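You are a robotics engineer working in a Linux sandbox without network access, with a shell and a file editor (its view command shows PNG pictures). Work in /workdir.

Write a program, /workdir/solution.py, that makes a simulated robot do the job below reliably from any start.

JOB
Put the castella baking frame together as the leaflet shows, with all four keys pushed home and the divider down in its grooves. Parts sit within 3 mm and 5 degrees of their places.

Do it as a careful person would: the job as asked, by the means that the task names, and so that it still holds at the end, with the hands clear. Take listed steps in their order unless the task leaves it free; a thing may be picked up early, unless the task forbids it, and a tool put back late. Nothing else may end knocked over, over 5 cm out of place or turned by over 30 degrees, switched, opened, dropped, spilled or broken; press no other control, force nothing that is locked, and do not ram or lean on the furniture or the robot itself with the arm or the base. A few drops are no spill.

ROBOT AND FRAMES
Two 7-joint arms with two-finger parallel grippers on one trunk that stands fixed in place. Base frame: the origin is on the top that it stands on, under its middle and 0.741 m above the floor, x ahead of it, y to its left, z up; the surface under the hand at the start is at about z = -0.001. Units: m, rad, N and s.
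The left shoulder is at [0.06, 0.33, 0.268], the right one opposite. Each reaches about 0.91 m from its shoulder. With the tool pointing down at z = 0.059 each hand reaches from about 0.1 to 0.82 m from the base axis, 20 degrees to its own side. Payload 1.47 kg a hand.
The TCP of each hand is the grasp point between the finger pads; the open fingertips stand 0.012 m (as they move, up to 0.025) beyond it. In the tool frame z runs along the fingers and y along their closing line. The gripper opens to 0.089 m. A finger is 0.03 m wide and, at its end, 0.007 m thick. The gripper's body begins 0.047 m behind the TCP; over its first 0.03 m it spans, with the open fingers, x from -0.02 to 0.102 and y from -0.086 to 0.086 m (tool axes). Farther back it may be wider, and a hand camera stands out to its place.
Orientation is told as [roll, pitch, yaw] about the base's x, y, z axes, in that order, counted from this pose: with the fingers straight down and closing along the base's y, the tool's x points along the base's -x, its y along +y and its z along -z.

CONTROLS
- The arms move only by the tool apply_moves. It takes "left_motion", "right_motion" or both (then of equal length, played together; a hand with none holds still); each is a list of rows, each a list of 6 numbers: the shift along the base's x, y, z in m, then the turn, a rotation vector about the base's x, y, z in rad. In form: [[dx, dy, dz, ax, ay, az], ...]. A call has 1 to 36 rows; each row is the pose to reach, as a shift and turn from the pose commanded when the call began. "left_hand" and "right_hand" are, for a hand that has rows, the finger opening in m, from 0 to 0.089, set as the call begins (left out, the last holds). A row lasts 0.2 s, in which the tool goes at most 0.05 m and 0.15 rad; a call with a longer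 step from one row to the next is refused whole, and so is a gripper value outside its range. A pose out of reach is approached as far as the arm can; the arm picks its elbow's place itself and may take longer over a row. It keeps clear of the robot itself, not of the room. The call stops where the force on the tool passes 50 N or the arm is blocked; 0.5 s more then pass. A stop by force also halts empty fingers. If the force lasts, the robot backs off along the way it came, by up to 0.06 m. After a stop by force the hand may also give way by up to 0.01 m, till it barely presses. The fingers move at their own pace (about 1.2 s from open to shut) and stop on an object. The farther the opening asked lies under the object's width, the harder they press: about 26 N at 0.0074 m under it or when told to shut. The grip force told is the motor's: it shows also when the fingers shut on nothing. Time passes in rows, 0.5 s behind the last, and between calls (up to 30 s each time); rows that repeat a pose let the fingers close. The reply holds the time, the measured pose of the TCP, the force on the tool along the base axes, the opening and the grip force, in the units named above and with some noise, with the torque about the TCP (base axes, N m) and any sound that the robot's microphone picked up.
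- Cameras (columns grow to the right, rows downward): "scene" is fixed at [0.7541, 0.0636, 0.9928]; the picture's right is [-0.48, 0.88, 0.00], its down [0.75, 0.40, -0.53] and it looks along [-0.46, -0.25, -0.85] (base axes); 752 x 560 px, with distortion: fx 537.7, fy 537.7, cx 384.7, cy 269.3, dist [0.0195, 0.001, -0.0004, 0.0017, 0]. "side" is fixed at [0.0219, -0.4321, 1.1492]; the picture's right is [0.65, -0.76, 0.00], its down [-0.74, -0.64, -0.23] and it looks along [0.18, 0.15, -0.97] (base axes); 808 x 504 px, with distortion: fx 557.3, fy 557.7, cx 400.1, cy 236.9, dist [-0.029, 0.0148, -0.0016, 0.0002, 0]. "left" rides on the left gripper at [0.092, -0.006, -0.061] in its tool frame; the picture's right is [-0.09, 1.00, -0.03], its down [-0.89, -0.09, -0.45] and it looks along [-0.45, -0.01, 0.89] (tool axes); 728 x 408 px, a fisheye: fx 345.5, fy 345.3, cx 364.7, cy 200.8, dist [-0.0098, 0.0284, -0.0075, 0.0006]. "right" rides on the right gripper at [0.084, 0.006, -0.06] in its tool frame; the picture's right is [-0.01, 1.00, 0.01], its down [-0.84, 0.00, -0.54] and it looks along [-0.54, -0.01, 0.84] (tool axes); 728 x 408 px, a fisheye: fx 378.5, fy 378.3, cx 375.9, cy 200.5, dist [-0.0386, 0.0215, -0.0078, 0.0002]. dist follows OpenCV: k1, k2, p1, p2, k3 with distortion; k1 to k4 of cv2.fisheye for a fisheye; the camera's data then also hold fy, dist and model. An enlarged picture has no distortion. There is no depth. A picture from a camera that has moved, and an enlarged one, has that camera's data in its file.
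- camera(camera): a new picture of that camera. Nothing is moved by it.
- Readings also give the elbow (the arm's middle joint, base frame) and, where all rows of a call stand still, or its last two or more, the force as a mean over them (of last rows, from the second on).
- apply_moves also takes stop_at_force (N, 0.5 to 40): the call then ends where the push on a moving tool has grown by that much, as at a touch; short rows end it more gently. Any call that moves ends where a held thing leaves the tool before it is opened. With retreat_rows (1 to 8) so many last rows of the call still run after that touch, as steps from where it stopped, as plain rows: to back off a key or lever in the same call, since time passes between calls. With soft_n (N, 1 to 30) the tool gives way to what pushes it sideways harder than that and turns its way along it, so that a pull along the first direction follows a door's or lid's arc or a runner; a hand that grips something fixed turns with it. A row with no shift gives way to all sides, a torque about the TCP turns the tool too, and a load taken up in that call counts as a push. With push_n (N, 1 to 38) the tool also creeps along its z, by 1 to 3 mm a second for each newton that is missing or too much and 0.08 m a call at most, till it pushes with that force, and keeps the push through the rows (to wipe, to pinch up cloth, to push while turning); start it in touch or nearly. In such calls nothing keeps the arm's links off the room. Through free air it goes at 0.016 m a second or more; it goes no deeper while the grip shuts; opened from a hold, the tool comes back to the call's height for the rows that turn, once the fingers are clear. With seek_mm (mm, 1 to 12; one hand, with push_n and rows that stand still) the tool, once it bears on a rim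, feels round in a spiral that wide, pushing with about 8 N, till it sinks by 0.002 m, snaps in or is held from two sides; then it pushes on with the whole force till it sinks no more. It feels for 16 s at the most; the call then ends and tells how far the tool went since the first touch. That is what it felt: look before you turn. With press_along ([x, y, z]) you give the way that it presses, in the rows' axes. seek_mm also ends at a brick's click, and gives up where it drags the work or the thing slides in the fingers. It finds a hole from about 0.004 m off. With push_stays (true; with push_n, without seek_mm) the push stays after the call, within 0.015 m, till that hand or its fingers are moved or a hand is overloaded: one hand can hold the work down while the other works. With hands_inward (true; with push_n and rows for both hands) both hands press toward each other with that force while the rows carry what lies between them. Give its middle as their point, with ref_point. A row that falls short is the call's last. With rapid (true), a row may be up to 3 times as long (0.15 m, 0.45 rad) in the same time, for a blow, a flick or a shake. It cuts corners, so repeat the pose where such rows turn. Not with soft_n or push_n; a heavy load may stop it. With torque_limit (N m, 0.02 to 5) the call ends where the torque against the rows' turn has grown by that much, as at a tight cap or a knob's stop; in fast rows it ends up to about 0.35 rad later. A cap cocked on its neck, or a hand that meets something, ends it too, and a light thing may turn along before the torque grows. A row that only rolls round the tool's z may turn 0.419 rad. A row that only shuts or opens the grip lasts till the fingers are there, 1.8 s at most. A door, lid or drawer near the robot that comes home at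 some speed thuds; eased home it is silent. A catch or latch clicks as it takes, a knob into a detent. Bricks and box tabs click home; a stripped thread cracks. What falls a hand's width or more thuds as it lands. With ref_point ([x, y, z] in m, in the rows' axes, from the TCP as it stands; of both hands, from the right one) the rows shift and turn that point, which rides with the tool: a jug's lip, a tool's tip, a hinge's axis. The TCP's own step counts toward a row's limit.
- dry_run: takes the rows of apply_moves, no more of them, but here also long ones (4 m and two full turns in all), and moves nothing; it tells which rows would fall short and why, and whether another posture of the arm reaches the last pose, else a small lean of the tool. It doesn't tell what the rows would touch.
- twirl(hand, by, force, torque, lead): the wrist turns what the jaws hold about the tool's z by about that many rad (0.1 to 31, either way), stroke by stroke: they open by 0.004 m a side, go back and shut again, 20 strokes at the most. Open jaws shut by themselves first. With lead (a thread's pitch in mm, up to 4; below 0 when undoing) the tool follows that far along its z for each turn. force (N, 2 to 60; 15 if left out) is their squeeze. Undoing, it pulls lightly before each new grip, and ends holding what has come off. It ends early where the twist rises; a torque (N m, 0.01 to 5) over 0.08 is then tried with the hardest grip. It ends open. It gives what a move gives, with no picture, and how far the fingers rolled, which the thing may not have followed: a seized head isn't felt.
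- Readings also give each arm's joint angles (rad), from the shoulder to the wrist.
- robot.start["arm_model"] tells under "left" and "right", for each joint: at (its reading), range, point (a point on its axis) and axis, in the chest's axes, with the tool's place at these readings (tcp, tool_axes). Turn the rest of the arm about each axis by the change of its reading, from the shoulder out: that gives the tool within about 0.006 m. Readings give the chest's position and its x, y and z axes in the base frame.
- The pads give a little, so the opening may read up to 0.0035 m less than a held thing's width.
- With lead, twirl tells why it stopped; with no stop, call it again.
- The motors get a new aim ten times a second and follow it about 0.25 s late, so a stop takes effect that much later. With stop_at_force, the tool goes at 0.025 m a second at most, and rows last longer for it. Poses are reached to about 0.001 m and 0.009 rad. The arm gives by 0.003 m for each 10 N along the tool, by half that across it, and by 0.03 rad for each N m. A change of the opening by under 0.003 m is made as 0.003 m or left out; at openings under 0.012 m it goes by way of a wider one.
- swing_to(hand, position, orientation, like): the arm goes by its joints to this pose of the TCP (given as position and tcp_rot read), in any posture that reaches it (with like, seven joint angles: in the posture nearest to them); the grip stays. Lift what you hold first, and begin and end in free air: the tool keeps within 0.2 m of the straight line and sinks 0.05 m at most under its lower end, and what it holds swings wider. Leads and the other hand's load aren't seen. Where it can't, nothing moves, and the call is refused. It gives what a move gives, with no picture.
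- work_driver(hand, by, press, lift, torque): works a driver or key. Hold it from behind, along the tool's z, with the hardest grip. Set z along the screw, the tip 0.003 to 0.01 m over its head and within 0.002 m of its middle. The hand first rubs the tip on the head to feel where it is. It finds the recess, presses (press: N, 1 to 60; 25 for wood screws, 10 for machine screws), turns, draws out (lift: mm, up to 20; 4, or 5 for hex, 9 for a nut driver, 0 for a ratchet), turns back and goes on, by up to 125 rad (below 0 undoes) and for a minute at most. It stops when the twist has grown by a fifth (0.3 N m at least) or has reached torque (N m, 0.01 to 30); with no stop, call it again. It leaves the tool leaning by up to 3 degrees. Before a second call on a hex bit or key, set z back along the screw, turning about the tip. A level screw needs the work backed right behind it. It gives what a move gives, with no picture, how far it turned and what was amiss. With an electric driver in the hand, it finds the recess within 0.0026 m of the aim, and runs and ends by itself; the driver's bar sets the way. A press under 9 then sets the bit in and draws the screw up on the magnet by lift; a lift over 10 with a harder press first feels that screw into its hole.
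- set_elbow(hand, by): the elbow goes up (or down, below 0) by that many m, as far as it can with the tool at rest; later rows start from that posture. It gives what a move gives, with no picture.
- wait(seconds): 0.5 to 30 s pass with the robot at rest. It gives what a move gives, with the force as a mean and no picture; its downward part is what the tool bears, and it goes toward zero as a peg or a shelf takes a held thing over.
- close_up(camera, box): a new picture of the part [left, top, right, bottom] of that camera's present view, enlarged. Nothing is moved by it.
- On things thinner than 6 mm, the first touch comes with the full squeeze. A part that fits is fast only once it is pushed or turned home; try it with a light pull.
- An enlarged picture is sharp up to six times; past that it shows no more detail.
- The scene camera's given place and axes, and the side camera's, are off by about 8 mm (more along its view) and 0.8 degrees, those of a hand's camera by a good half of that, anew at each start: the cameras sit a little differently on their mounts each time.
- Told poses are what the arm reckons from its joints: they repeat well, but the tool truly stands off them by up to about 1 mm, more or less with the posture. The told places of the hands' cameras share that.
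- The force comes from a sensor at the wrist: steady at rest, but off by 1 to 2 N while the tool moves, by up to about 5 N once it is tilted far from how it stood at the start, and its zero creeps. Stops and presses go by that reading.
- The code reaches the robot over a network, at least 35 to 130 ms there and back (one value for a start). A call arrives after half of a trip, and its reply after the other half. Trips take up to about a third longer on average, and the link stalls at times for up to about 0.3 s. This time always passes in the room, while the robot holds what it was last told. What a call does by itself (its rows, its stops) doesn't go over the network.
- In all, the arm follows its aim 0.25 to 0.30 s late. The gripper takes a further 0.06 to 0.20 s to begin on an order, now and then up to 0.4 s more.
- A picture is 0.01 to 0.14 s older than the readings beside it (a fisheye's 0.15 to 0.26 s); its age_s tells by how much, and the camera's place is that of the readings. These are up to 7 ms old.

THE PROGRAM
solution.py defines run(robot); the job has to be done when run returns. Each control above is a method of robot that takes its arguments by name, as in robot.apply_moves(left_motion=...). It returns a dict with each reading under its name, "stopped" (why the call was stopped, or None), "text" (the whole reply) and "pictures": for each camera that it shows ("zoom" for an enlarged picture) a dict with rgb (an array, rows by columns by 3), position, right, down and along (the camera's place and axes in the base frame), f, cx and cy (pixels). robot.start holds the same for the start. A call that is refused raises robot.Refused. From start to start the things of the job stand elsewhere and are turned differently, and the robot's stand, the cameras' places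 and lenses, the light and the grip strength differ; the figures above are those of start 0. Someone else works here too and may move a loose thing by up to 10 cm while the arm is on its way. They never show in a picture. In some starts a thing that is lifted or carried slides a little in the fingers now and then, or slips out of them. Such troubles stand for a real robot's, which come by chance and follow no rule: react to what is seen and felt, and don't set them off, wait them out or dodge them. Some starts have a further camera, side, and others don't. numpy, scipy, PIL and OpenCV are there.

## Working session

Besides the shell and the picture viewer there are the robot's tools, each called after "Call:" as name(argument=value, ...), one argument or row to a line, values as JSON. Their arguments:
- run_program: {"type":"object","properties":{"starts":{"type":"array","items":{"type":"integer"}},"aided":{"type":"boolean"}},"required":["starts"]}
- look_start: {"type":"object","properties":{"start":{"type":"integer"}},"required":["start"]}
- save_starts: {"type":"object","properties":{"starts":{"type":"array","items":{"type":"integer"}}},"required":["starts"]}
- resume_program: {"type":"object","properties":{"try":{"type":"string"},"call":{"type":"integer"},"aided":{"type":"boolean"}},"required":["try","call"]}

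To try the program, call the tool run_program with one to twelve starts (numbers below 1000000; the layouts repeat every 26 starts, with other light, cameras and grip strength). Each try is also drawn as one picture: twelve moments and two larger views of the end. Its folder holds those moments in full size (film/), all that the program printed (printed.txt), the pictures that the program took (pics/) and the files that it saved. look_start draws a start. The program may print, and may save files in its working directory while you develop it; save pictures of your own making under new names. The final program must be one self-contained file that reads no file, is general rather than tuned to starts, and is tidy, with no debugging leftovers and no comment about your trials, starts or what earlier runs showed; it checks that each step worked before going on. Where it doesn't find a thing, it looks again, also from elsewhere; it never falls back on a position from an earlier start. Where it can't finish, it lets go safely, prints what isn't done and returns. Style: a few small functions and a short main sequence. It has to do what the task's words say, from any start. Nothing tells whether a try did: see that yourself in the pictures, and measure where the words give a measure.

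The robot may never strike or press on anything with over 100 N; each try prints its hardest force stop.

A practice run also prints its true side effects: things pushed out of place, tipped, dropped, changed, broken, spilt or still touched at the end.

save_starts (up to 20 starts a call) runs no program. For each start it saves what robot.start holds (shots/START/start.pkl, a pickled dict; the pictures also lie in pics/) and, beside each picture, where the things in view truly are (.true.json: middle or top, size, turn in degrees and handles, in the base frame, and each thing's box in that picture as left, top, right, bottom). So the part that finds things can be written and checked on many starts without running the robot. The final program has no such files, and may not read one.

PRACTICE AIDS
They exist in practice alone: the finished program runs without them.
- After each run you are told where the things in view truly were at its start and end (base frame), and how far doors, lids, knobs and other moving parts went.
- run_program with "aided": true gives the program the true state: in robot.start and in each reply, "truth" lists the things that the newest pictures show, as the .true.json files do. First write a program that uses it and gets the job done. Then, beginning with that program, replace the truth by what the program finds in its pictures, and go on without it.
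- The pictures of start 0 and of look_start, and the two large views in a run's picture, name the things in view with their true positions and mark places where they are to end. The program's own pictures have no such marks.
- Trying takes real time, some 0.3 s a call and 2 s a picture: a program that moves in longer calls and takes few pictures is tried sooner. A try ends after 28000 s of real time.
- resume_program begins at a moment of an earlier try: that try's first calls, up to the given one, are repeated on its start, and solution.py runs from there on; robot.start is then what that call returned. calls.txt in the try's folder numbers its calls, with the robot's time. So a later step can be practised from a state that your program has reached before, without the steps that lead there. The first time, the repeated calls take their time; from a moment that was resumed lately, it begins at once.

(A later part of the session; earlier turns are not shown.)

View /workdir/runs/057_start9132/film.png

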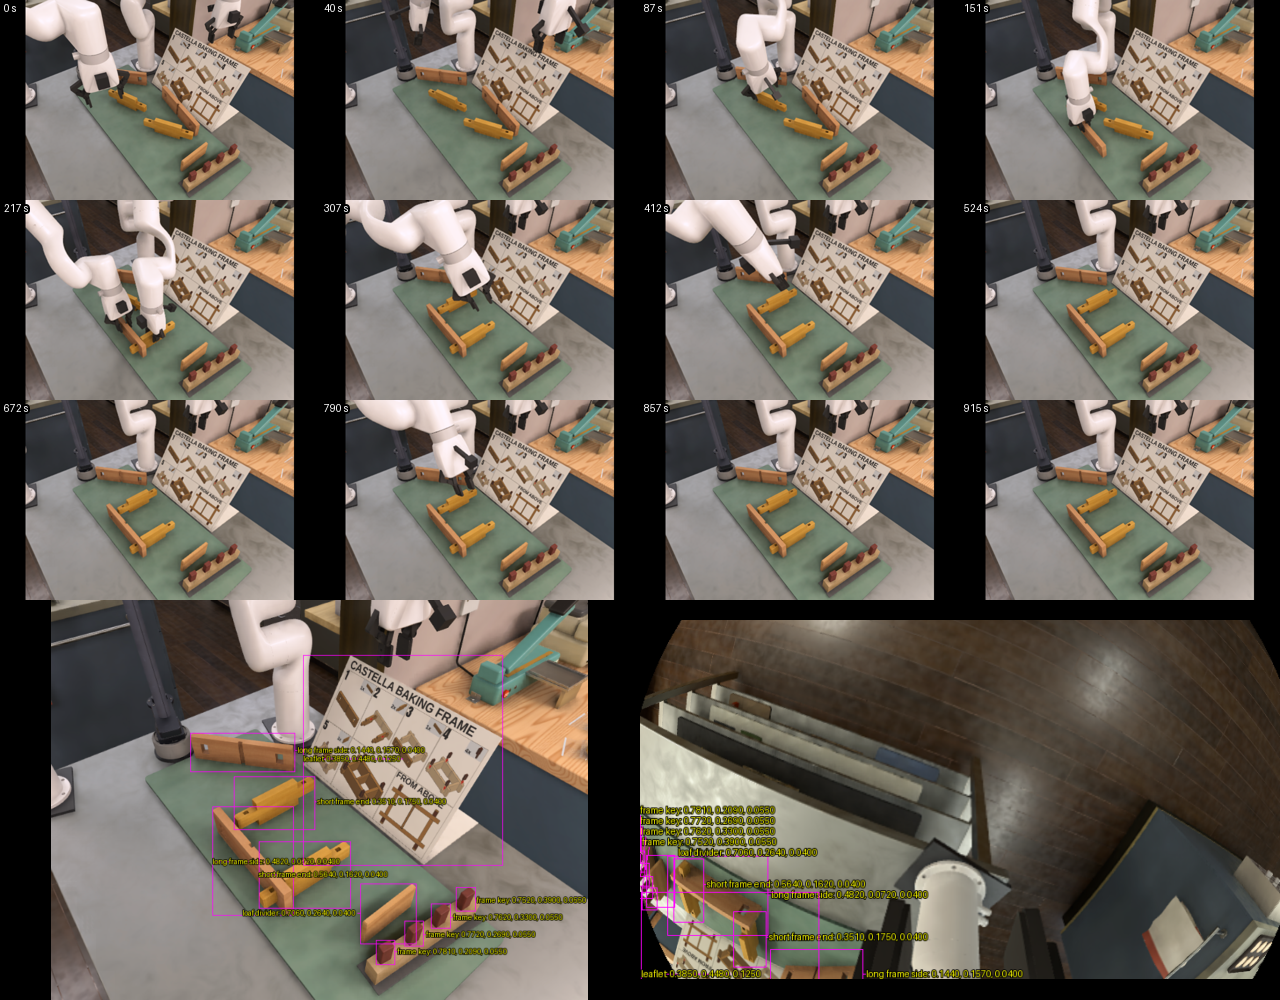

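```bash
cd /workdir && cat dev/p6_assembly.py
```

```text
from p5_handling import *


# ---------------------------------------------------------------- the frame

class Seat:
    """Where a part belongs in the frame (mm and quarter turns), and from how far off it is slid there."""

    def __init__(self, shape, at, quarters, run=0, limits=(3, 2.5, 2, 0.06)):
        self.shape, self.at, self.turn = shape, np.array(at) * MM, Z * quarters * np.pi / 2
        self.run, self.limits = run * MM, limits

    def pose(self, cell, frame=None, out=0.0):
        frame = cell.base.T @ pose(0.064 * cell.scale * Y) if frame is None else frame
        return frame @ pose((self.at + out * self.run * Y) * cell.scale, self.turn)

    def facing(self, cell, part, out=0.0):
        """The seat's pose, turned the way round that the part is."""
        poses = self.pose(cell, out=out) @ self.shape.alike
        return poses[np.argmin(norm(change(poses, part.T), axis=1))]

    def holds(self, cell, limits=None):
        """The part that is within the limits (mm along, across and up the frame, and rad) of the seat, if any."""
        for part in cell.of(self.shape):
            way = change(self.facing(cell, part), part.T)
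            if (np.r_[abs(way[:3] @ cell.base.T[:3, :3]) / MM, norm(way[3:])] < (limits or self.limits)).all():
                return part
        return None

    def zone(self, cell, frame=None):
        """The room that the part and the fingers beside it pass through."""
        half = abs(pose(turn=self.turn)[:3, :3]) @ self.shape.half
        low, high = (self.at - half) / MM - 16, (self.at + half + self.run * Y) / MM + 16
        return placed(MIDDLE.pose(cell, frame) @ pose(turn=-MIDDLE.turn), boxes(*np.c_[low, high]), cell.scale)


FIRST_SIDE = Seat(SIDE, (0, -64, 0), 0)
ENDS = [Seat(END, (x, 0, 0), 1, run=66) for x in (-100, 100)]
SECOND_SIDE = Seat(SIDE, (0, 64, 0), 2, run=64, limits=(2.5, 2, 2, 0.02))
# Holes and grooves fix the keys and the divider sideways, so it is their depth that is checked closely.
KEYS = [Seat(KEY, (x, 84 * s, 16.3), s, limits=(8, 8, 2.2, 0.2))
        for x, s in ((-100, -1), (100, 1), (100, -1), (-100, 1))]
MIDDLE = Seat(DIVIDER, (0, 0, 0), 1, limits=(5, 5, 1.8, 0.1))
WALLS = [FIRST_SIDE, *ENDS, SECOND_SIDE]
SNUG = (1.3, 2, 2, 0.02)        # the second side's limits before the keys lock it
PATIENCE = 12                   # how many rounds may start with equally many parts left


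def plan_joint(cell, seat, frame, start, others):
    """Grasps for one hand to steady the first side while the other slides a part from `start` to its seat."""
    base, goal = FIRST_SIDE.pose(cell, frame), seat.pose(cell, frame)
    stroke = axis(base, 1) * dot(axis(base, 1), place(goal) - place(start))
    stages, seated = np.array([stroke, NIL, stroke + HOVER * Z, HOVER * Z]), placed(goal, seat.shape.bulk, cell.scale)

    def usable(hand, shape, T, shifts, obstacles):
        every = grasps(cell, shape, T)
        square = near(every.approach @ every.hold, np.eye(4), MM, 0.01) & (every.opening > every.width + 0.012)
        every = pick(every, square)
        tools = moved((T @ every.approach)[:, None], shifts)
        kept = within_reach(hand, tools[:, :2]).all(1)
        for k in range(len(shifts[:2])):
            kept[kept] = room_from_above(hand, tools[kept, k], every.opening[kept], obstacles) > 0.003
        angles = hand.joints(tools[kept])
        swinging_in = angles[:, -1:] - np.c_[[0.12, 0.25]] * np.eye(7)[0]
        angles = np.concatenate([angles, swinging_in], 1)
        return pick(every, kept), hand.body(hand.tool_at(angles), angles, 0.04)

    best = np.inf,
    for worker in cell.hands:
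        pushes, pushing = usable(worker, seat.shape, start, stages, others)
        stays, staying = usable(worker.other, SIDE, base, NIL[None], np.concatenate([others, seated]))
        awkward = stays.cost + 20 * abs(place(stays.approach)[:, 0] - seat.at[0])
        for k in np.argsort(awkward):
            better = np.flatnonzero(1.5 * pushes.cost + awkward[k] < best[0])
            for stage in range(pushing.shape[1]):
                if len(better):
                    better = better[gap(pushing[better, stage], claimed(staying[k, 0]), 0.018) >= 0.018]
            for j in better[:1]:
                best = 1.5 * pushes.cost[j] + awkward[k], worker, pick(pushes, j), pick(stays, k)
    if np.isinf(best[0]):
        raise Setback(f"the hands have no room to slide the {seat.shape.name} home")
    return best


def plan_site(cell):
    """The long side to begin with and the frame's pose: in reach of both hands, with the fewest parts to move."""
    x, y, quarter = choices(np.arange(-0.3, 0.3, 0.02), np.arange(-0.07, 0.071, 0.014), np.arange(4))
    sides, ends = cell.of(SIDE), cell.of(END)
    frames = cell.settled(SIDE, cell.board @ pose(x * X + y * Y, quarter * np.pi / 2 * Z))
    frames = np.concatenate([frames, [upright(side) @ pose(0.064 * cell.scale * Y) for side in sides]])
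    feet = np.array([(x, y, 0) for x in (-115, 115) for y in (-80, 140)]) * MM * cell.scale
    zones = np.stack([seat.zone(cell, frames) for seat in WALLS], 1)
    fixed = np.concatenate([grown(cell.bulk(cell.of(HOLDER)), 0.02), TRUNK, *(hand.column for hand in cell.hands)])
    free = (cell.on_board(apply(frames, feet), 0.008).all(1) & (gap(zones, fixed) > 0).all(1)
            & (gap(zones, cell.furniture) > -0.008).all(1) & (frames[:, 2, 2] > 0.99))
    frames, zones = frames[free], zones[free]
    crossing = {part: (gap(zones, cell.bulk([part]), 0.05) < 0.04 * part.fallen) * (1 + part.fallen)
                for part in cell.parts}
    spans = np.array([norm((place(frames) - hand.shoulder)[:, :2], axis=1) for hand in cell.hands])
    crowding = -12 * gap(zones, cell.bulk(cell.of(HOLDER) + cell.of(DIVIDER)), 0.08).min(1).clip(0)
    drawbacks, sites = crowding + 60 * ((spans - 0.47) ** 2).sum(0), []
    for (first, second), pair, order in itertools.product(*map(itertools.permutations, (sides, ends, (1, 2)))):
        turns = {part: k for k, part in enumerate((first, *pair, second))}
        moves = sum(crossing[part][:, [0, *order, 3][:turns.get(part, 4)]].max(1, initial=0) for part in cell.parts)
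        cost = moves + ~near(FIRST_SIDE.pose(cell, frames), upright(first), MM, 0.01) + drawbacks
        sites += [(cost[k], k, first) for k in np.argsort(cost)[:60]]
    plans, tried = [], []
    for cost, k, first in sorted(sites, key=lambda site: site[0]):
        if len(plans) < 4 and not any(near(frames[k], frames[j], 0.045, 0.3) for j in tried):
            tried.append(k)
            if strain := attempt(rehearse, cell, frames[k]):
                plans.append((cost + 0.25 * strain, first, frames[k]))
            note("site", cost, strain, place(frames[k]), axis(frames[k], 1))
    if not plans:
        raise Setback("there is no place to build the frame")
    return min(plans, key=lambda plan: plan[0])[1:]


def pairings(cell, holes):
    """The least awkward ways to share the holes out among the keys, and how awkward they are."""
    def awkward(hand, poses):
        tools = poses[:, None] @ every.approach
        usable = within_reach(hand, tools)
        room = np.zeros(usable.shape)
        room[usable] = room_from_above(hand, tools[usable], np.full(usable.sum(), 0.04), hand.other.parked)
        return every.cost / 2 + 0.04 / room.clip(1e-6)

    every, starts = grasps(cell, KEY, holes[0]), np.array([key.T for key in cell.of(KEY)])
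    effort = np.where(near(starts[:, None], holes, 0.012, 0.25), -5, 30)
    for hand in cell.hands:
        taking = awkward(hand, starts) * (starts[:, 2, 2:3] > 0.9)
        effort = np.minimum(effort, (taking[:, None] + awkward(hand, holes)).min(2))
    orders = np.array(list(itertools.permutations(range(len(holes)))))
    efforts = effort[np.arange(len(starts)), orders].sum(1)
    return orders[efforts < efforts.min() + 1], efforts.min()


def rehearse(cell, frame):
    """How awkward it would be to build the frame at this pose, whichever end goes in first."""
    def strain(seat):
        walls = [placed(wall.pose(cell, frame), wall.shape.bulk, cell.scale) for wall in WALLS[:3] if wall is not seat]
        others = np.concatenate([cell.bulk(cell.of(HOLDER) + cell.of(KEY)), *walls])
        return plan_joint(cell, seat, frame, seat.pose(cell, frame, 1), others)[0]

    return sum(map(strain, WALLS[1:])) + pairings(cell, np.array([seat.pose(cell, frame) for seat in KEYS]))[1]


def upright(part):
    """The part's pose; where it stands, taken the way round that has its z axis upward."""
    poses = part.T @ part.shape.alike
    return part.T if part.fallen else poses[np.argmax(poses[:, 2, 2])]


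def make_room(cell, zone, part):
    """Moves what else stands loose in the zone to free places on the board; returns whether it could."""
    cleared = True
    for other in loose(cell):
        if other is not part and gap(cell.bulk([other]), zone) < -0.003:
            spots = free_spots(cell, other, other.T)
            spots = spots[gap(placed(spots, other.shape.bulk, cell.scale), zone) > 0]
            if len(spots) and (held := lift(cell, other, spots[:60:5])):
                set_down(*held)
            else:
                cleared = False
    return cleared


def fetch(cell, goals, zone=boxes()):
    """Clears the zone and lifts the first part that can be had for one of its goals, making room if need be."""
    for margin, part in itertools.product((0, 0.07), goals):
        if margin:
            make_room(cell, grown(cell.bulk([part]), margin), part)
        if (make_room(cell, zone, part) or make_room(cell, zone, None)) and (held := lift(cell, part, goals[part])):
            return held
    raise Setback(f"there is no way to get the {part.shape.name} to its place")


def on_track(cell, seat):
    """The part that stands ready for its seat or is partly in it."""
    return cell.base and seat.holds(cell, (14, seat.run / MM + 24, 3, 0.2))


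def built(cell):
    """The walls that are in the frame or on their way into it."""
    return [part for seat in WALLS if (part := on_track(cell, seat))]


def loose(cell):
    """The parts that are neither in the frame nor in the holder."""
    staying = *built(cell), cell.base and MIDDLE.holds(cell), *cell.of(HOLDER)
    return [part for part in cell.parts if part not in staying and not (part.shape is KEY and part.T[2, 2] > 0.9)]


def find_frame(cell):
    """Takes as the frame's first side the one with the most walls at it, once building has begun and it has any."""
    def walls_at(side):
        side.T, cell.base = upright(side), side
        return len(built(cell)) + 0.1 * sum(bool(seat.holds(cell)) for seat in ENDS) + 0.05 * (side is former)

    former = cell.base
    if walls_at(max(cell.of(SIDE), key=walls_at)) < 2 or not len(cell.site):
        cell.base = None


def account_for_keys(cell):
    """Where a key was not found, shifts the fallen planks that may hide it before the next search."""
    if len(cell.of(KEY)) < len(KEYS):
        make_room(cell, cell.bulk(part for part in loose(cell) if part.fallen and part.shape is not KEY), None)
        raise Setback("a key is nowhere to be seen")


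def lay_first_side(cell):
    """Step 1: one long side stands where there is room to build."""
    side, frame = (cell.base, None) if cell.base else plan_site(cell)
    cell.site = np.concatenate([seat.zone(cell, frame) for seat in (*WALLS, MIDDLE)])
    if not near(FIRST_SIDE.pose(cell, frame), upright(side), MM, 0.01):
        set_down(*fetch(cell, {side: FIRST_SIDE.pose(cell, frame)[None]}, FIRST_SIDE.zone(cell, frame)))
    side.T, cell.base = upright(side), side


def join(cell, seats, limits=None):
    """Steps 2 and 3: each part is stood in front of its seat and slid home."""
    def bother(choice):
        seat, part = choice
        return (sum(gap(cell.bulk([other]), seat.zone(cell)) < -0.003 for other in loose(cell) if other is not part)
                + 3 * min(gap(cell.bulk([part]), wall.zone(cell)) for wall in open_seats))

    for _ in range(len(seats) + 3):
        open_seats = [seat for seat in seats if not seat.holds(cell, limits)]
        if not open_seats:
            return
        ready = [(seat, on_track(cell, seat)) for seat in open_seats if on_track(cell, seat)]
        spare = [part for part in loose(cell) if part.shape is seats[0].shape]
        seat, part = ready[0] if ready else min(itertools.product(open_seats, spare), key=bother)
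        if ready:
            make_room(cell, seat.zone(cell), part)
        else:
            set_down(*fetch(cell, {part: seat.pose(cell, out=1)[None]}, seat.zone(cell)))
        slide_home(cell, seat, part)
    raise Setback(f"a {seats[0].shape.name} does not go home")


def way_home(cell, seat, part):
    """The poses that the part slides through. The second side goes on askew, to catch one tenon after the other."""
    goal, (along, outward) = seat.facing(cell, part), cell.base.T[:3, :2].T
    out = dot(outward, place(part.T) - place(goal))
    way = [moved(goal, outward * out)]
    if seat is SECOND_SIDE and out > 0.036 * cell.scale:
        ends = [on_track(cell, end).T for end in ENDS]
        tips = [place(T) + axis(T, 0) * np.sign(dot(axis(T, 0), outward)) * 0.1125 * cell.scale for T in ends]
        asides, outs = (tips - place(goal)) @ along - np.array([-0.1, 0.1]) * cell.scale, (tips - place(goal)) @ outward
        note("tips", asides / MM, outs / MM)
        way = []
        for aside, depths in zip(asides.repeat(2), np.array([(-6, -15), (8, -6), (8, -6), (12, 10)]) * MM):
            first, second = outs - depths
            skew = (second - first) / 0.2 / cell.scale
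            way.append(moved(goal, along * aside + outward * (first + second) / 2, Z * skew))
    return way + [moved(goal, outward * min(out, 0.015)), moved(goal, -0.0015 * outward)]


def slide_home(cell, seat, part):
    """One hand steadies the first side while the other slides the part along the board into its seat."""
    def plan():
        return plan_joint(cell, seat, None, part.T, cell.bulk(p for p in cell.parts if p is not part))

    if not (joint := attempt(plan)):
        make_room(cell, grown(np.concatenate([FIRST_SIDE.zone(cell), seat.zone(cell)]), 0.04), part)
    _, hand, push, stay = joint or plan()
    note("joint", hand.name, _, place(push.approach), axis(push.approach, 2), place(stay.approach), axis(stay.approach, 2))
    study(hand.other, built(cell))
    way = np.array(way_home(cell, seat, part)) @ inv(part.T)
    take(hand.other, cell.base, stay)
    take(hand, part, push)
    for tool in way @ hand.aim:
        stopped = hand.glide(tool, 0.003, stop_at_force=7)
        note("slid", bool(stopped), change(tool, hand.T) / MM, hand.reading("ft_force"), hand.other.reading("ft_force"))
        if stopped:
            break
    release(hand)
    release(hand.other)
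    withdraw(hand)
    withdraw(hand.other)
    study(hand, built(cell))
    note("home", change(seat.facing(cell, part), part.T)[:3] @ cell.base.T[:3, :3] / MM)


def key_hole(cell, seat):
    """Where the key belongs, going by the tenon and the side that it sits between."""
    T = seat.pose(cell)
    end, side = (min(cell.of(shape), key=lambda part: norm(place(part.T) - place(T))) for shape in (END, SIDE))
    off_end, off_side = (dot(place(T) - place(part.T), axis(part.T, 1)) for part in (end, side))
    return moved(T, -off_end * axis(end.T, 1) - (off_side + 0.02 * cell.scale) * axis(side.T, 1))


def grooves(cell):
    """Where the divider belongs, going by the two grooves."""
    a, b = (place(side.T) for side in cell.of(SIDE))
    return framed((a + b) / 2, unit(b - a), np.cross(Z, unit(b - a)), Z)


def lower_into(hand, seat, where, stages):
    """Lowers the load to where() by stages (mm aside and above) and pushes it home, while the other hand watches."""
    cell, part = hand.cell, hand.load

    def tool(aside, above):
        return moved(where() @ pose(aside * MM * X), above * MM * cell.scale * Z) @ inv(hand.hold)

    walls, (hover, mouth, entered) = built(cell), stages
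    for _ in range(5):
        hand.travel(tool(*hover))
        watched = watch(hand, place(part.T) - part.shape.half[2] * Z)
        look(hand, walls, watched)
        note("aim", watched, change(hand.aim, tool(*hover)) / MM)
        if near(hand.aim, tool(*hover), 0.012, 0.15):
            hand.glide(tool(*hover), 0.004)
            descent = (mouth, 0.004), (entered, 0.0015)
            if not any(hand.glide(tool(*stage), step, stop_at_force=5) for stage, step in descent):
                break
            note("blocked", change(where(), part.T) / MM, hand.reading("ft_force"))
            hand.glide(tool(*hover), 0.008)
    else:
        raise Setback(f"the {part.shape.name} does not enter its place")
    hand.glide(tool(0, -3), 0.003, stop_at_force=14)
    note("pushed", change(where(), part.T) / MM, hand.reading("ft_force"))
    release(hand)
    hand.glide(moved(hand.aim, hover[1] * MM * Z), 0.015)
    part.T = where()
    look(hand, walls + [part], watched)
    note("seated", change(where(), part.T) / MM)
    if not seat.holds(cell):
        raise Setback(f"the {part.shape.name} did not go home")
    part.T, part.resting = where(), True


def insert_keys(cell):
    """Step 4: the keys go down through the tenons, flat side to the frame; fallen and far keys go first."""
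    def ease(key):
        distance = min(norm(place(key.T) - hand.shoulder) for hand in cell.hands)
        return key.T[2, 2] / 2 - distance + cell.rng.exponential(3 * cell.unrest)

    while vacant := [k for k, seat in enumerate(KEYS) if not seat.holds(cell)]:
        holes = np.array([key_hole(cell, seat) for seat in KEYS])
        orders, _ = pairings(cell, holes)
        goals = {key: holes[np.intersect1d(options, vacant)] for key, options in zip(cell.of(KEY), orders.T)}
        spare = sorted((key for key in goals if len(goals[key])), key=ease)
        stuck = [key for key in spare if gap(placed(holes[vacant], KEY.bulk, cell.scale), cell.bulk([key])).min() < 0]
        hand, goal = fetch(cell, {key: goals[key] for key in stuck or spare})
        seat = KEYS[np.argmin(norm(place(holes - goal), axis=1))]
        lower_into(hand, seat, lambda: key_hole(cell, seat), ((2, 75), (1, 46), (0.7, 32)))


def insert_divider(cell):
    """Step 5: the divider goes down its grooves."""
    if not MIDDLE.holds(cell):
        hand, goal = fetch(cell, {cell.of(DIVIDER)[0]: grooves(cell)[None]})
        flip = inv(grooves(cell)) @ goal
        lower_into(hand, MIDDLE, lambda: grooves(cell) @ flip, ((0, 84), (0, 74), (0, 60)))


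def undone(cell):
    """The names of the parts that are not in their places."""
    return [seat.shape.name for seat in (*WALLS, *KEYS, MIDDLE) if not (cell.base and seat.holds(cell))]


def assemble(cell):
    """The leaflet's five steps; each passes over what is done already."""
    account_for_keys(cell)
    lay_first_side(cell)
    join(cell, ENDS)
    join(cell, [SECOND_SIDE], None if any(seat.holds(cell) for seat in KEYS) else SNUG)
    insert_keys(cell)
    insert_divider(cell)


def run(robot):
    """Looks and builds in rounds till a look shows the frame whole; rounds without progress vary their choices."""
    cell = Cell(robot)
    cell.find_bench([cell.view(name, picture) for name, picture in robot.start["pictures"].items()])
    rounds = collections.Counter()
    while rounds[left := len(undone(cell))] < PATIENCE:
        cell.unrest = min(0.04 * rounds[left] ** 2, 0.8)
        rounds[left] += 1
        try:
            survey(cell)
            find_frame(cell)
            if not undone(cell):
                break
            assemble(cell)
        except (Setback, robot.Refused) as setback:
            note("SETBACK", *(f.name for f in traceback.extract_tb(setback.__traceback__)[1:]))
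            print(f"Setback: {setback}.")
            for hand in sorted(cell.hands, key=lambda hand: bool(hand.load)):
                attempt(let_go, hand)
    for hand in cell.hands:
        attempt(hand.park)
    print(f"Not in place: {', '.join(undone(cell))}." if undone(cell) else "The frame is together.")
```

```bash
cd /workdir && cat dev/p3_robot.py
```

```text
from p2_views import *


# ---------------------------------------------------------------- the robot and the bench

WIDEST = 0.089
MOST_ROWS = 36
RISES = np.array([0, 15, 30, 45, 60, 80, 100, 120, 150, 190, 240, 300, 360]) * MM
PALM = boxes((-24, 24, -46, 46, -85, -47), (-38, 38, -48, 48, -205, -85), (20, 104, -22, 22, -115, -47),
             (-68, -30, -18, 18, -127, -81))
TRUNK = boxes((-110, 55, -65, 65, 0, 135), (-75, 25, -40, 40, 0, 1200))
JOINT_RANGE = np.array([[-2.2, -0.85, -1, 0.75, -1.9, 0.35, -2.93], [2.2, 1.6, 1, 2.95, 1.9, 2.2, 2.93]])
FOLDED, TUCKED, STRETCHED = (np.array([0, lean, 0, 1.57 - lean, 0, 1.57, 0]) for lean in (-0.82, -0.62, 0.1))
# Stops on a way round: how far the arm folds (or stretches) there, and how much of its sweep and of the rest is done.
DETOURS = [(0, 0.5, 0.5), (0.3, 0.5, 0.5), (0.6, 0.5, 0.5), (1, 0.5, 0.5), (1, 0.15, 0.15), (1, 0.85, 0.85),
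           (0, 0.5, 1), (0, 0.5, 0), (0.6, 0.7, 1), (0.6, 0.3, 0), (-0.5, 0.5, 0.5), (-1, 0.5, 0.5), (0, 0, 1)]
DOWN = pose(turn=np.pi * Y)


def fingertip(opening):
    """How far the fingertips stand beyond the TCP."""
    return np.sqrt(0.055 ** 2 - (opening / 2 - 0.009) ** 2) - 0.030


def fingers(opening):
    """The fingers' pads, backs and knuckles as boxes in the tool frame."""
    y, z = opening / 2 / MM, fingertip(opening) / MM
    pieces = (15, 6, 0, 43), (11, 13.5, 5, 43), (13, 22, 42, 56), (13, 42, 54, 80)
    return boxes(*((-x, x, s * y, s * (y + thick), z - root, z - tip)
                   for x, thick, tip, root in pieces for s in (-1, 1)))


def claimed(body):
    """The room that the other arm keeps out of: an arm's boxes, with a wide berth on the shoulder's bulging side."""
    return np.concatenate([body[:-1], placed(pose(-0.015 * body[-1, 1]), grown(body[-1:], 0.02))])


class Part:
    def __init__(self, shape, T, resting=True):
        self.shape, self.T, self.resting = shape, T, resting

    @property
    def fallen(self):
        return abs(self.T[2, 2]) < 0.7

    def nudge(self, by):
        self.T = moved(self.T, by[:3], by[3:])

    def keep_top(self, before):
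        """Takes the pose the way round that the part has most likely toppled into from its pose before."""
        poses, foot = self.T @ self.shape.alike, pose(-self.shape.half * Z)
        way = change(before @ foot, poses @ foot)
        self.T = poses[np.argmin(20 * norm(way[:, :2], axis=1) + norm(way[:, 3:], axis=1))]


class Arm:
    """The joints and links of one arm, which always works with its elbow up."""

    def __init__(self, start, name, tool):
        model = start["arm_model"][name]
        chest = framed(np.array(start["chest position"]), *np.array(start["chest axes"]))
        self.points, self.axes = apply(chest, np.array(model["point"])), unit(np.array(model["axis"]) @ chest[:3, :3].T)
        self.zero, self.tool, self.sense = np.array(model["at"]), tool, np.sign(self.axes[0, 2])
        self.shoulder, _, elbow, wrist, _, flange = self.points[1:]
        self.upper, self.fore = norm(elbow - self.shoulder), norm(wrist - elbow)
        self.kinks = np.arccos(abs(dot(self.axes[[2, 4]], unit(np.array([elbow - self.shoulder, wrist - elbow])))))
        self.length = dot(place(tool) - wrist, axis(tool, 2))
        heel = place(tool) - self.length * axis(tool, 2)
        self.crank = norm(heel - wrist)
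        self.column = placed(pose(self.shoulder), boxes((-65, 65, -65, 65, -270, -60)))
        self.limbs = {}
        for joint, a, b, hinge, inner, outer, thick in ((5, wrist, heel, 5, 52, 52, 50),
                                                        (3, elbow, wrist, 3, 58, 108, 55),
                                                        (2, self.shoulder, elbow, 3, 102, 60, 58)):
            x, y = unit(b - a), -self.sense * self.axes[hinge]
            limb = boxes((-thick, norm(b - a) / MM + 45, -inner, outer, -thick, thick))
            self.limbs[joint] = placed(framed(a, x, y, np.cross(x, y)), limb)

    def joints(self, T):
        """The joint angles at these tool poses."""
        z = axis(T, 2)
        wrist = heel = place(T) - self.length * z - self.shoulder
        for _ in range(8):
            out, span = unit(wrist * [1, 1, 0]), norm(wrist, axis=-1).clip(0.06, self.upper + self.fore - 1e-6)
            slope = np.arctan2(dot(wrist, out), wrist[..., 2])
            upper = slope - self.kinks[0] - corner_angle(self.upper, span, self.fore)
            fore = slope + self.kinks[1] + corner_angle(self.fore, span, self.upper)
            forearm = out * np.sin(fore)[..., None] + Z * np.cos(fore)[..., None]
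            hinge = unit(np.cross(forearm, z))
            crank = np.cross(z, hinge)
            wrist = heel - self.crank * crank
        across = np.cross(Z, out)
        return np.stack([self.sense * np.arctan2(out[..., 1], out[..., 0]), upper, 0 * upper, fore - upper,
                         self.sense * np.arctan2(dot(np.cross(across, hinge), forearm), dot(across, hinge)),
                         np.arccos(dot(forearm, z).clip(-1, 1)),
                         self.sense * np.arctan2(-dot(crank, axis(T, 1)), dot(crank, axis(T, 0)))], -1)

    def links(self, angles):
        """How each link has moved, at these joint angles, from where it was at the start."""
        turns = pose(self.points, (angles - self.zero)[..., None] * self.axes) @ pose(-self.points)
        return list(itertools.accumulate(np.moveaxis(turns, -3, 0), np.matmul))

    def tool_at(self, angles):
        return self.links(angles)[-1] @ self.tool

    def reaches(self, T, leeway=0.0):
        """Which tool poses the arm takes without being stretched, cramped or near a joint's limit."""
        angles, heel = self.joints(T), place(T) - self.length * axis(T, 2) - self.shoulder
        within = (angles > JOINT_RANGE[0] - leeway) & (angles < JOINT_RANGE[1] + leeway)
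        return within.all(-1) & (norm(heel[..., :2], axis=-1) > 0.19 - leeway / 4)

    def body(self, T, angles, opening):
        """The boxes of fingers, gripper and arm."""
        links = self.links(angles)
        return np.concatenate([placed(T, np.concatenate([fingers(opening), PALM]))]
                              + [placed(links[joint], limb) for joint, limb in self.limbs.items()], -3)


class Hand(Arm):
    """One arm's readings and moves."""

    def __init__(self, cell, name):
        self.cell, self.name = cell, name
        self.load = self.hold = self.width = self.loose_width = None
        super().__init__(cell.reply, name, self.T)
        self.aim, self.parked = self.T, self.column
        self.bracket = inv(self.T) @ View(None, cell.reply["pictures"][name], None).told

    def reading(self, what):
        return np.array(self.cell.reply[f"{self.name}_{what}"], float)

    @property
    def T(self):
        return pose(self.reading("position"), Rotation.from_euler("xyz", self.reading("tcp_rot")).as_rotvec()) @ DOWN

    @property
    def angles(self):
        return self.reading("joint angles")

    @property
    def opening(self):
        return float(self.reading("grip_width"))

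    @property
    def other(self):
        return next(hand for hand in self.cell.hands if hand is not self)

    def standing(self):
        return self.body(self.T, self.angles, self.opening)

    def room(self, T, opening, obstacles, carried=None, angles=None):
        """The clearance at these tool poses; carried are boxes in the tool frame."""
        body = self.body(T, self.joints(T) if angles is None else angles, opening)
        others = np.concatenate([obstacles, self.cell.furniture, self.cell.ground, TRUNK, self.other.column])
        room = np.minimum(gap(body, others), gap(body[..., :-3, :, :], self.column))
        if carried is not None:
            room = np.minimum(room, gap(placed(T, carried), np.concatenate([others, self.column])))
        return room

    def present_room(self, T, angles=None, sway=0.0):
        """The clearance at these tool poses for the hand and its load, with all else as it stands."""
        cell = self.cell
        obstacles = np.concatenate([cell.bulk(p for p in cell.parts if p is not self.load), self.other.standing()])
        carried = grown(placed(self.hold, self.load.shape.bulk, cell.scale), sway) if self.load else None
        return self.room(T, self.opening, grown(obstacles, sway), carried, angles)

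    def wall_room(self, angles):
        return gap(self.body(self.tool_at(angles), angles, self.opening), self.cell.furniture[1:], 0.05)

    def route(self, goal):
        """The poses to go through on a clear way to the goal: up as far as needed, across and down."""
        ends = np.array([self.aim, goal])
        slack = min(self.present_room(self.aim), 0) - 2 * MM, 0
        headroom = RISES[np.cumprod(self.reaches(moved(ends[:, None], Z * RISES[1:, None]), 0.15), 1).sum(1)]

        @functools.cache
        def raised(height):
            rises = (height - place(ends)[:, 2]).clip(0, headroom)
            tops = moved(ends, Z * rises[:, None])
            angles = np.where([[rises[0] > 0], [True]], self.joints(tops), self.angles)
            clear = all(self.present_room(line(*pair, 0.01)).min() > least for *pair, least in zip(ends, tops, slack))
            return tops, angles, self.present_room(tops, angles).min() if clear else -1

        heights = place(ends)[:, 2].min() + RISES
        for margin, (tuck, sweep, share), height in itertools.product((0.008, 0.0005), DETOURS, heights):
            tops, (first, last), room = raised(height)
            middle = first + np.r_[sweep, [share] * 6] * (last - first)
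            middle[1:6] += abs(tuck) * ((TUCKED if tuck > 0 else STRETCHED) - middle)[1:6]
            stops = [first, middle, last] if tuck or sweep != share or abs(last[0] - first[0]) > 1.1 else [first, last]
            angles = np.concatenate([np.linspace(a, b, 48 // (len(stops) - 1)) for a, b in zip(stops, stops[1:])])
            if room > margin and self.present_room(self.tool_at(angles), angles, 0.003 + margin / 2).min() > margin:
                return [tops[0], *map(self.tool_at, stops[1:-1]), tops[1]]
        raise Setback(f"the {self.name} hand has no clear way")

    def find_way(self, goal):
        """A route to the goal; where there is none, an idle other hand makes way and this one edges out."""
        route = attempt(self.route, goal)
        if not route and not self.other.load:
            self.other.park()
            route = attempt(self.route, goal)
        if not route:
            self.edge_out()
        return route or self.route(goal)

    def edge_out(self):
        """Gets out of a tight spot by small guarded steps toward more room; an empty arm then folds to the front."""
        for _ in range(3):
            steps = moved(self.aim, np.hstack(choices((0, -0.025, 0.025), (0, -0.025, 0.025), (0, 0.025))))
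            room = self.present_room(steps) + self.reaches(steps, 0.12) - 1
            if room[0] > min(room.max() - MM, 0.015) or self.glide(steps[room.argmax()], stop_at_force=6):
                break
        folded = self.tool_at(np.r_[FOLDED[:6], np.copysign(2.4, self.angles[6])])
        if not self.load and attempt(self.route, folded):
            self.travel(folded)

    def travel(self, goal):
        """Takes the hand, and what it holds, through free air to the goal."""
        def arrives(T, upright=False, **options):
            if near(self.aim, T, 0.3 * MM, 0.003):
                return True
            straight = near(self.aim, T, 0.03, 0.15) or upright and min(self.aim[2, 3], T[2, 3]) < 0.33
            return not (self.glide(T, **options) if straight else self.swing(T)) and near(self.T, T, 0.005, 0.05)

        if not self.reaches(goal, 0.12):
            raise Setback(f"the {self.name} hand cannot reach its goal")
        for _ in range(2):
            top, *swings = self.find_way(goal)
            if arrives(top, True) and all(map(arrives, swings)) and arrives(goal, True, stop_at_force=7):
                return
            self.aim = self.T
            note("ASTRAY", self.cell.reply["stopped"], self.angles, self.reading("ft_force"))
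            if self.cell.reply["stopped"] or norm(self.reading("ft_force")) > 9:
                self.back_off()
                break
        raise Setback(f"the {self.name} hand did not arrive")

    def back_off(self):
        """Gets away from what stopped a move: if that was the wall, it gets a wider berth from now on."""
        if "blocked" in str(self.cell.reply["stopped"]) and (room := self.wall_room(self.angles)) < 0.05:
            self.cell.furniture[1:] = grown(self.cell.furniture[1:], max(room + 0.015, 0.003))
            self.leave_wall()
        self.glide(moved(self.aim, 0.04 * Z), stop_at_force=10)

    def swing(self, goal):
        """Goes to the goal by the joints; a way that is refused is taken in halves."""
        angles, orientation = self.joints(goal), Rotation.from_matrix((goal @ DOWN)[:3, :3]).as_euler("xyz")
        try:
            reply = self.cell.robot.swing_to(hand=self.name, position=place(goal).tolist(),
                                             orientation=orientation.tolist(), like=angles.tolist())
        except self.cell.robot.Refused:
            note("REFUSED", self.name, self.angles, angles, place(self.T), place(goal))
            if near(self.T, goal, 0.1, 0.45):
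                return self.glide(goal)
            return self.swing(self.tool_at((self.angles + angles) / 2)) or self.swing(goal)
        return self.take_reply(reply, goal)

    def glide(self, goal, step=0.025, pause=0, opening=None, **options):
        """Goes straight to the goal and stays for `pause` rows; returns why it stopped early, if it did."""
        step = max(step, norm(place(goal) - place(self.aim)) / (MOST_ROWS - 1 - pause))
        rows = change(self.aim, line(self.aim, goal, step)[1:]).tolist()
        options[f"{self.name}_motion"] = rows + rows[-1:] * pause
        if opening is not None:
            options[f"{self.name}_hand"] = float(min(opening, WIDEST))
        return self.take_reply(self.cell.robot.apply_moves(**options), goal)

    def set_opening(self, opening):
        self.glide(self.aim, opening=opening)

    def take_reply(self, reply, goal):
        self.cell.reply, stopped = reply, reply["stopped"]
        self.aim = self.T if stopped else goal
        for hand in self.cell.hands:
            if hand.load:
                hand.check_load(lost=hand is self and "left the tool" in str(stopped))
        return stopped

    def check_load(self, lost=False):
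        """Moves the load along with the hand, if the fingers still have it."""
        part = self.load
        way = change(part.T, self.T @ self.hold) * ([1, 1, 0, 0, 0, 1] if part.resting else 1)
        part.T = moved(part.T, way[:3], way[3:])
        if lost or self.opening < self.width - 0.004:
            self.load = None
            raise Setback(f"a {part.shape.name} slipped out of the {self.name} hand")

    def leave_wall(self):
        """Turns the arm, by as little as it takes, out of the room that is set aside for the wall."""
        if min(self.wall_room(self.angles), self.wall_room(self.joints(self.aim))) < 0.008:
            turns = np.c_[sorted(np.linspace(-1.2, 1.2, 49), key=abs)] * Z
            tools = pose(self.shoulder + 0.03 * Z, turns) @ pose(-self.shoulder) @ self.aim
            self.swing(tools[self.present_room(tools).clip(max=0.015).argmax()])

    def park(self):
        """Folds the arm and turns it as far out of the way as there is room."""
        sweep, stretch, spin = np.meshgrid(np.arange(0.8, -1.1, -0.2), (0, 0.25, 0.5, 0.75), (0, -2, -1, 1, 2),
                                           indexing="ij")
        spots = self.tool_at(TUCKED + np.stack([sweep, stretch, 0 * spin, -stretch, 0 * spin, 0 * spin, spin], -1))
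        room = self.room(spots, WIDEST, boxes()).min(2).clip(max=0.014)
        free = room.max(1) > 0.005
        for k in free.argmax() + np.flatnonzero(np.cumprod(free[free.argmax():]))[::-1]:
            spot = spots[k, room[k].argmax(), 0]
            if near(self.aim, spot, 0.01, 0.1):
                break
            if attempt(self.route, spot):
                self.travel(spot)
                break
        else:
            self.edge_out()
        self.parked = grown(claimed(self.standing()), 0.008)


class Cell:
    """The robot and all that is known of the bench in front of it."""

    def __init__(self, robot):
        self.robot, self.reply = robot, robot.start
        self.hands = [Hand(self, "left"), Hand(self, "right")]
        self.cameras = {name: Camera(name) for name in robot.start["pictures"]}
        self.parts, self.lost, self.base, self.site, self.calibrated = [], [], None, boxes(), False
        self.rng, self.unrest = np.random.default_rng(0), 0.0
        self.scale, self.level = 1.0, 0.006
        self.board, self.board_half, self.furniture = None, None, None

    def find_bench(self, views):
        """Finds the board, and sets room aside for the leaflet beside it and for the wall behind that."""
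        board, self.board_half = find_board(views, self.level)
        self.board = max((board, moved(board, turn=np.pi * Z)), key=lambda T: print_beside(T, views))
        wall = placed(self.board, boxes((-350, -140, 372, 600, 0, 1500), (-350, 250, 520, 600, 0, 1500)))
        leaflet = placed(self.board @ pose(0.178 * Y, -0.52 * X), boxes((-252, 252, 0, 35, -20, 297)))
        self.furniture = np.concatenate([leaflet, wall])
        for view in views:
            self.mark_wood(view)
        for hand in self.hands:
            hand.leave_wall()

    @property
    def ground(self):
        x, y = self.board_half / MM
        return placed(moved(self.board, Z * (self.level - self.board[2, 3])),
                      boxes((-x, x, -y, y, -50, 0), (-3000, 3000, -3000, 3000, -500, -11.5)))

    def nudge(self, by):
        self.level, self.scale = self.level + by[0], self.scale + by[1]

    def settled(self, shape, T):
        """The poses T, raised or lowered to rest on the board; an upright key rests in its holder."""
        height = abs(T[..., 2, :3]) @ shape.half + 0.0067 * (shape is KEY) * (T[..., 2, 2] > 0.99)
        return moved(T, Z * (self.level + self.scale * height - T[..., 2, 3])[..., None])

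    def on_board(self, points, margin=0.0):
        return (abs(apply(inv(self.board), points)[..., :2]) < self.board_half - margin).all(-1)

    def bulk(self, parts):
        return np.concatenate([boxes()] + [placed(p.T, p.shape.bulk, self.scale) for p in parts])

    def solid(self, parts):
        return np.concatenate([boxes()] + [placed(p.T, p.shape.solid, self.scale) for p in parts])

    def of(self, shape):
        return [part for part in self.parts if part.shape is shape]

    def view(self, name, picture):
        screens = [TRUNK]
        for hand in self.hands:
            screens += [hand.column, placed(hand.T, fingers(hand.opening)) if hand.name == name else hand.standing()]
        view = View(self.cameras[name], picture, np.concatenate(screens))
        if self.board is not None:
            self.mark_wood(view)
        return view

    def mark_wood(self, view):
        spots = np.random.default_rng(0).uniform(-0.9, 0.9, (600, 3)) * np.r_[self.board_half, 0]
        view.mark_wood(apply(self.board, spots))

    def picture(self, name):
        return self.view(name, self.robot.camera(camera=name)["pictures"][name])


def aim_camera(hand, target, distance, dislike, lowest=0.0):
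    """Points the camera at the target from the free place that dislike(joint angles, camera poses) rates lowest."""
    slants, headings, rolls, far = np.meshgrid(np.radians([0, 15, 30, 45, 60]), np.radians(np.arange(0, 360, 22.5)),
                                               np.radians(np.arange(0, 360, 22.5)), [1, 1.25, 1.6, 2.1])
    turns = [pose(turn=a.reshape(-1, 1) * k) for a, k in ((headings, Z), (np.pi + slants, Y), (rolls, Z))]
    eyes = pose(target) @ turns[0] @ turns[1] @ turns[2] @ pose(-Z * distance * far.reshape(-1, 1))
    tools = eyes @ inv(hand.bracket)
    lean = np.arccos(-tools[:, 2, 2].clip(-1, 1))
    usable = hand.reaches(tools) & (lean < 0.8) & (tools[:, 2, 3] > lowest)
    cost = dislike(hand.joints(tools[usable]), eyes[usable]) + (0.6 * lean + 1.5 * far.ravel())[usable]
    tools = tools[usable][np.argsort(cost)[:np.isfinite(cost).sum()]]
    for first in range(0, len(tools), 40):
        batch = tools[first:first + 40]
        for tool in batch[hand.present_room(batch) > 0.022][:1]:
            if attempt(hand.route, tool):
                hand.travel(tool)
                return True
    return False


def scan(hand, targets, distance, lowest):
    """Pictures of the targets, with the wrist turned further for each, from steep and from slanted in turn."""
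    views, spins = [], np.linspace(2.4, -2.4, len(targets)) * (1 if hand.angles[6] > 0 else -1)
    for target, spin, slant in zip(targets, spins, itertools.cycle((0.0, 0.7))):
        def dislike(angles, eyes):
            return abs(angles[:, 6] - spin) + 1.5 * abs(np.arccos(-eyes[:, 2, 2].clip(-1, 1)) - slant)

        if aim_camera(hand, target, distance, dislike, lowest):
            views.append(hand.cell.picture(hand.name))
    return views
```

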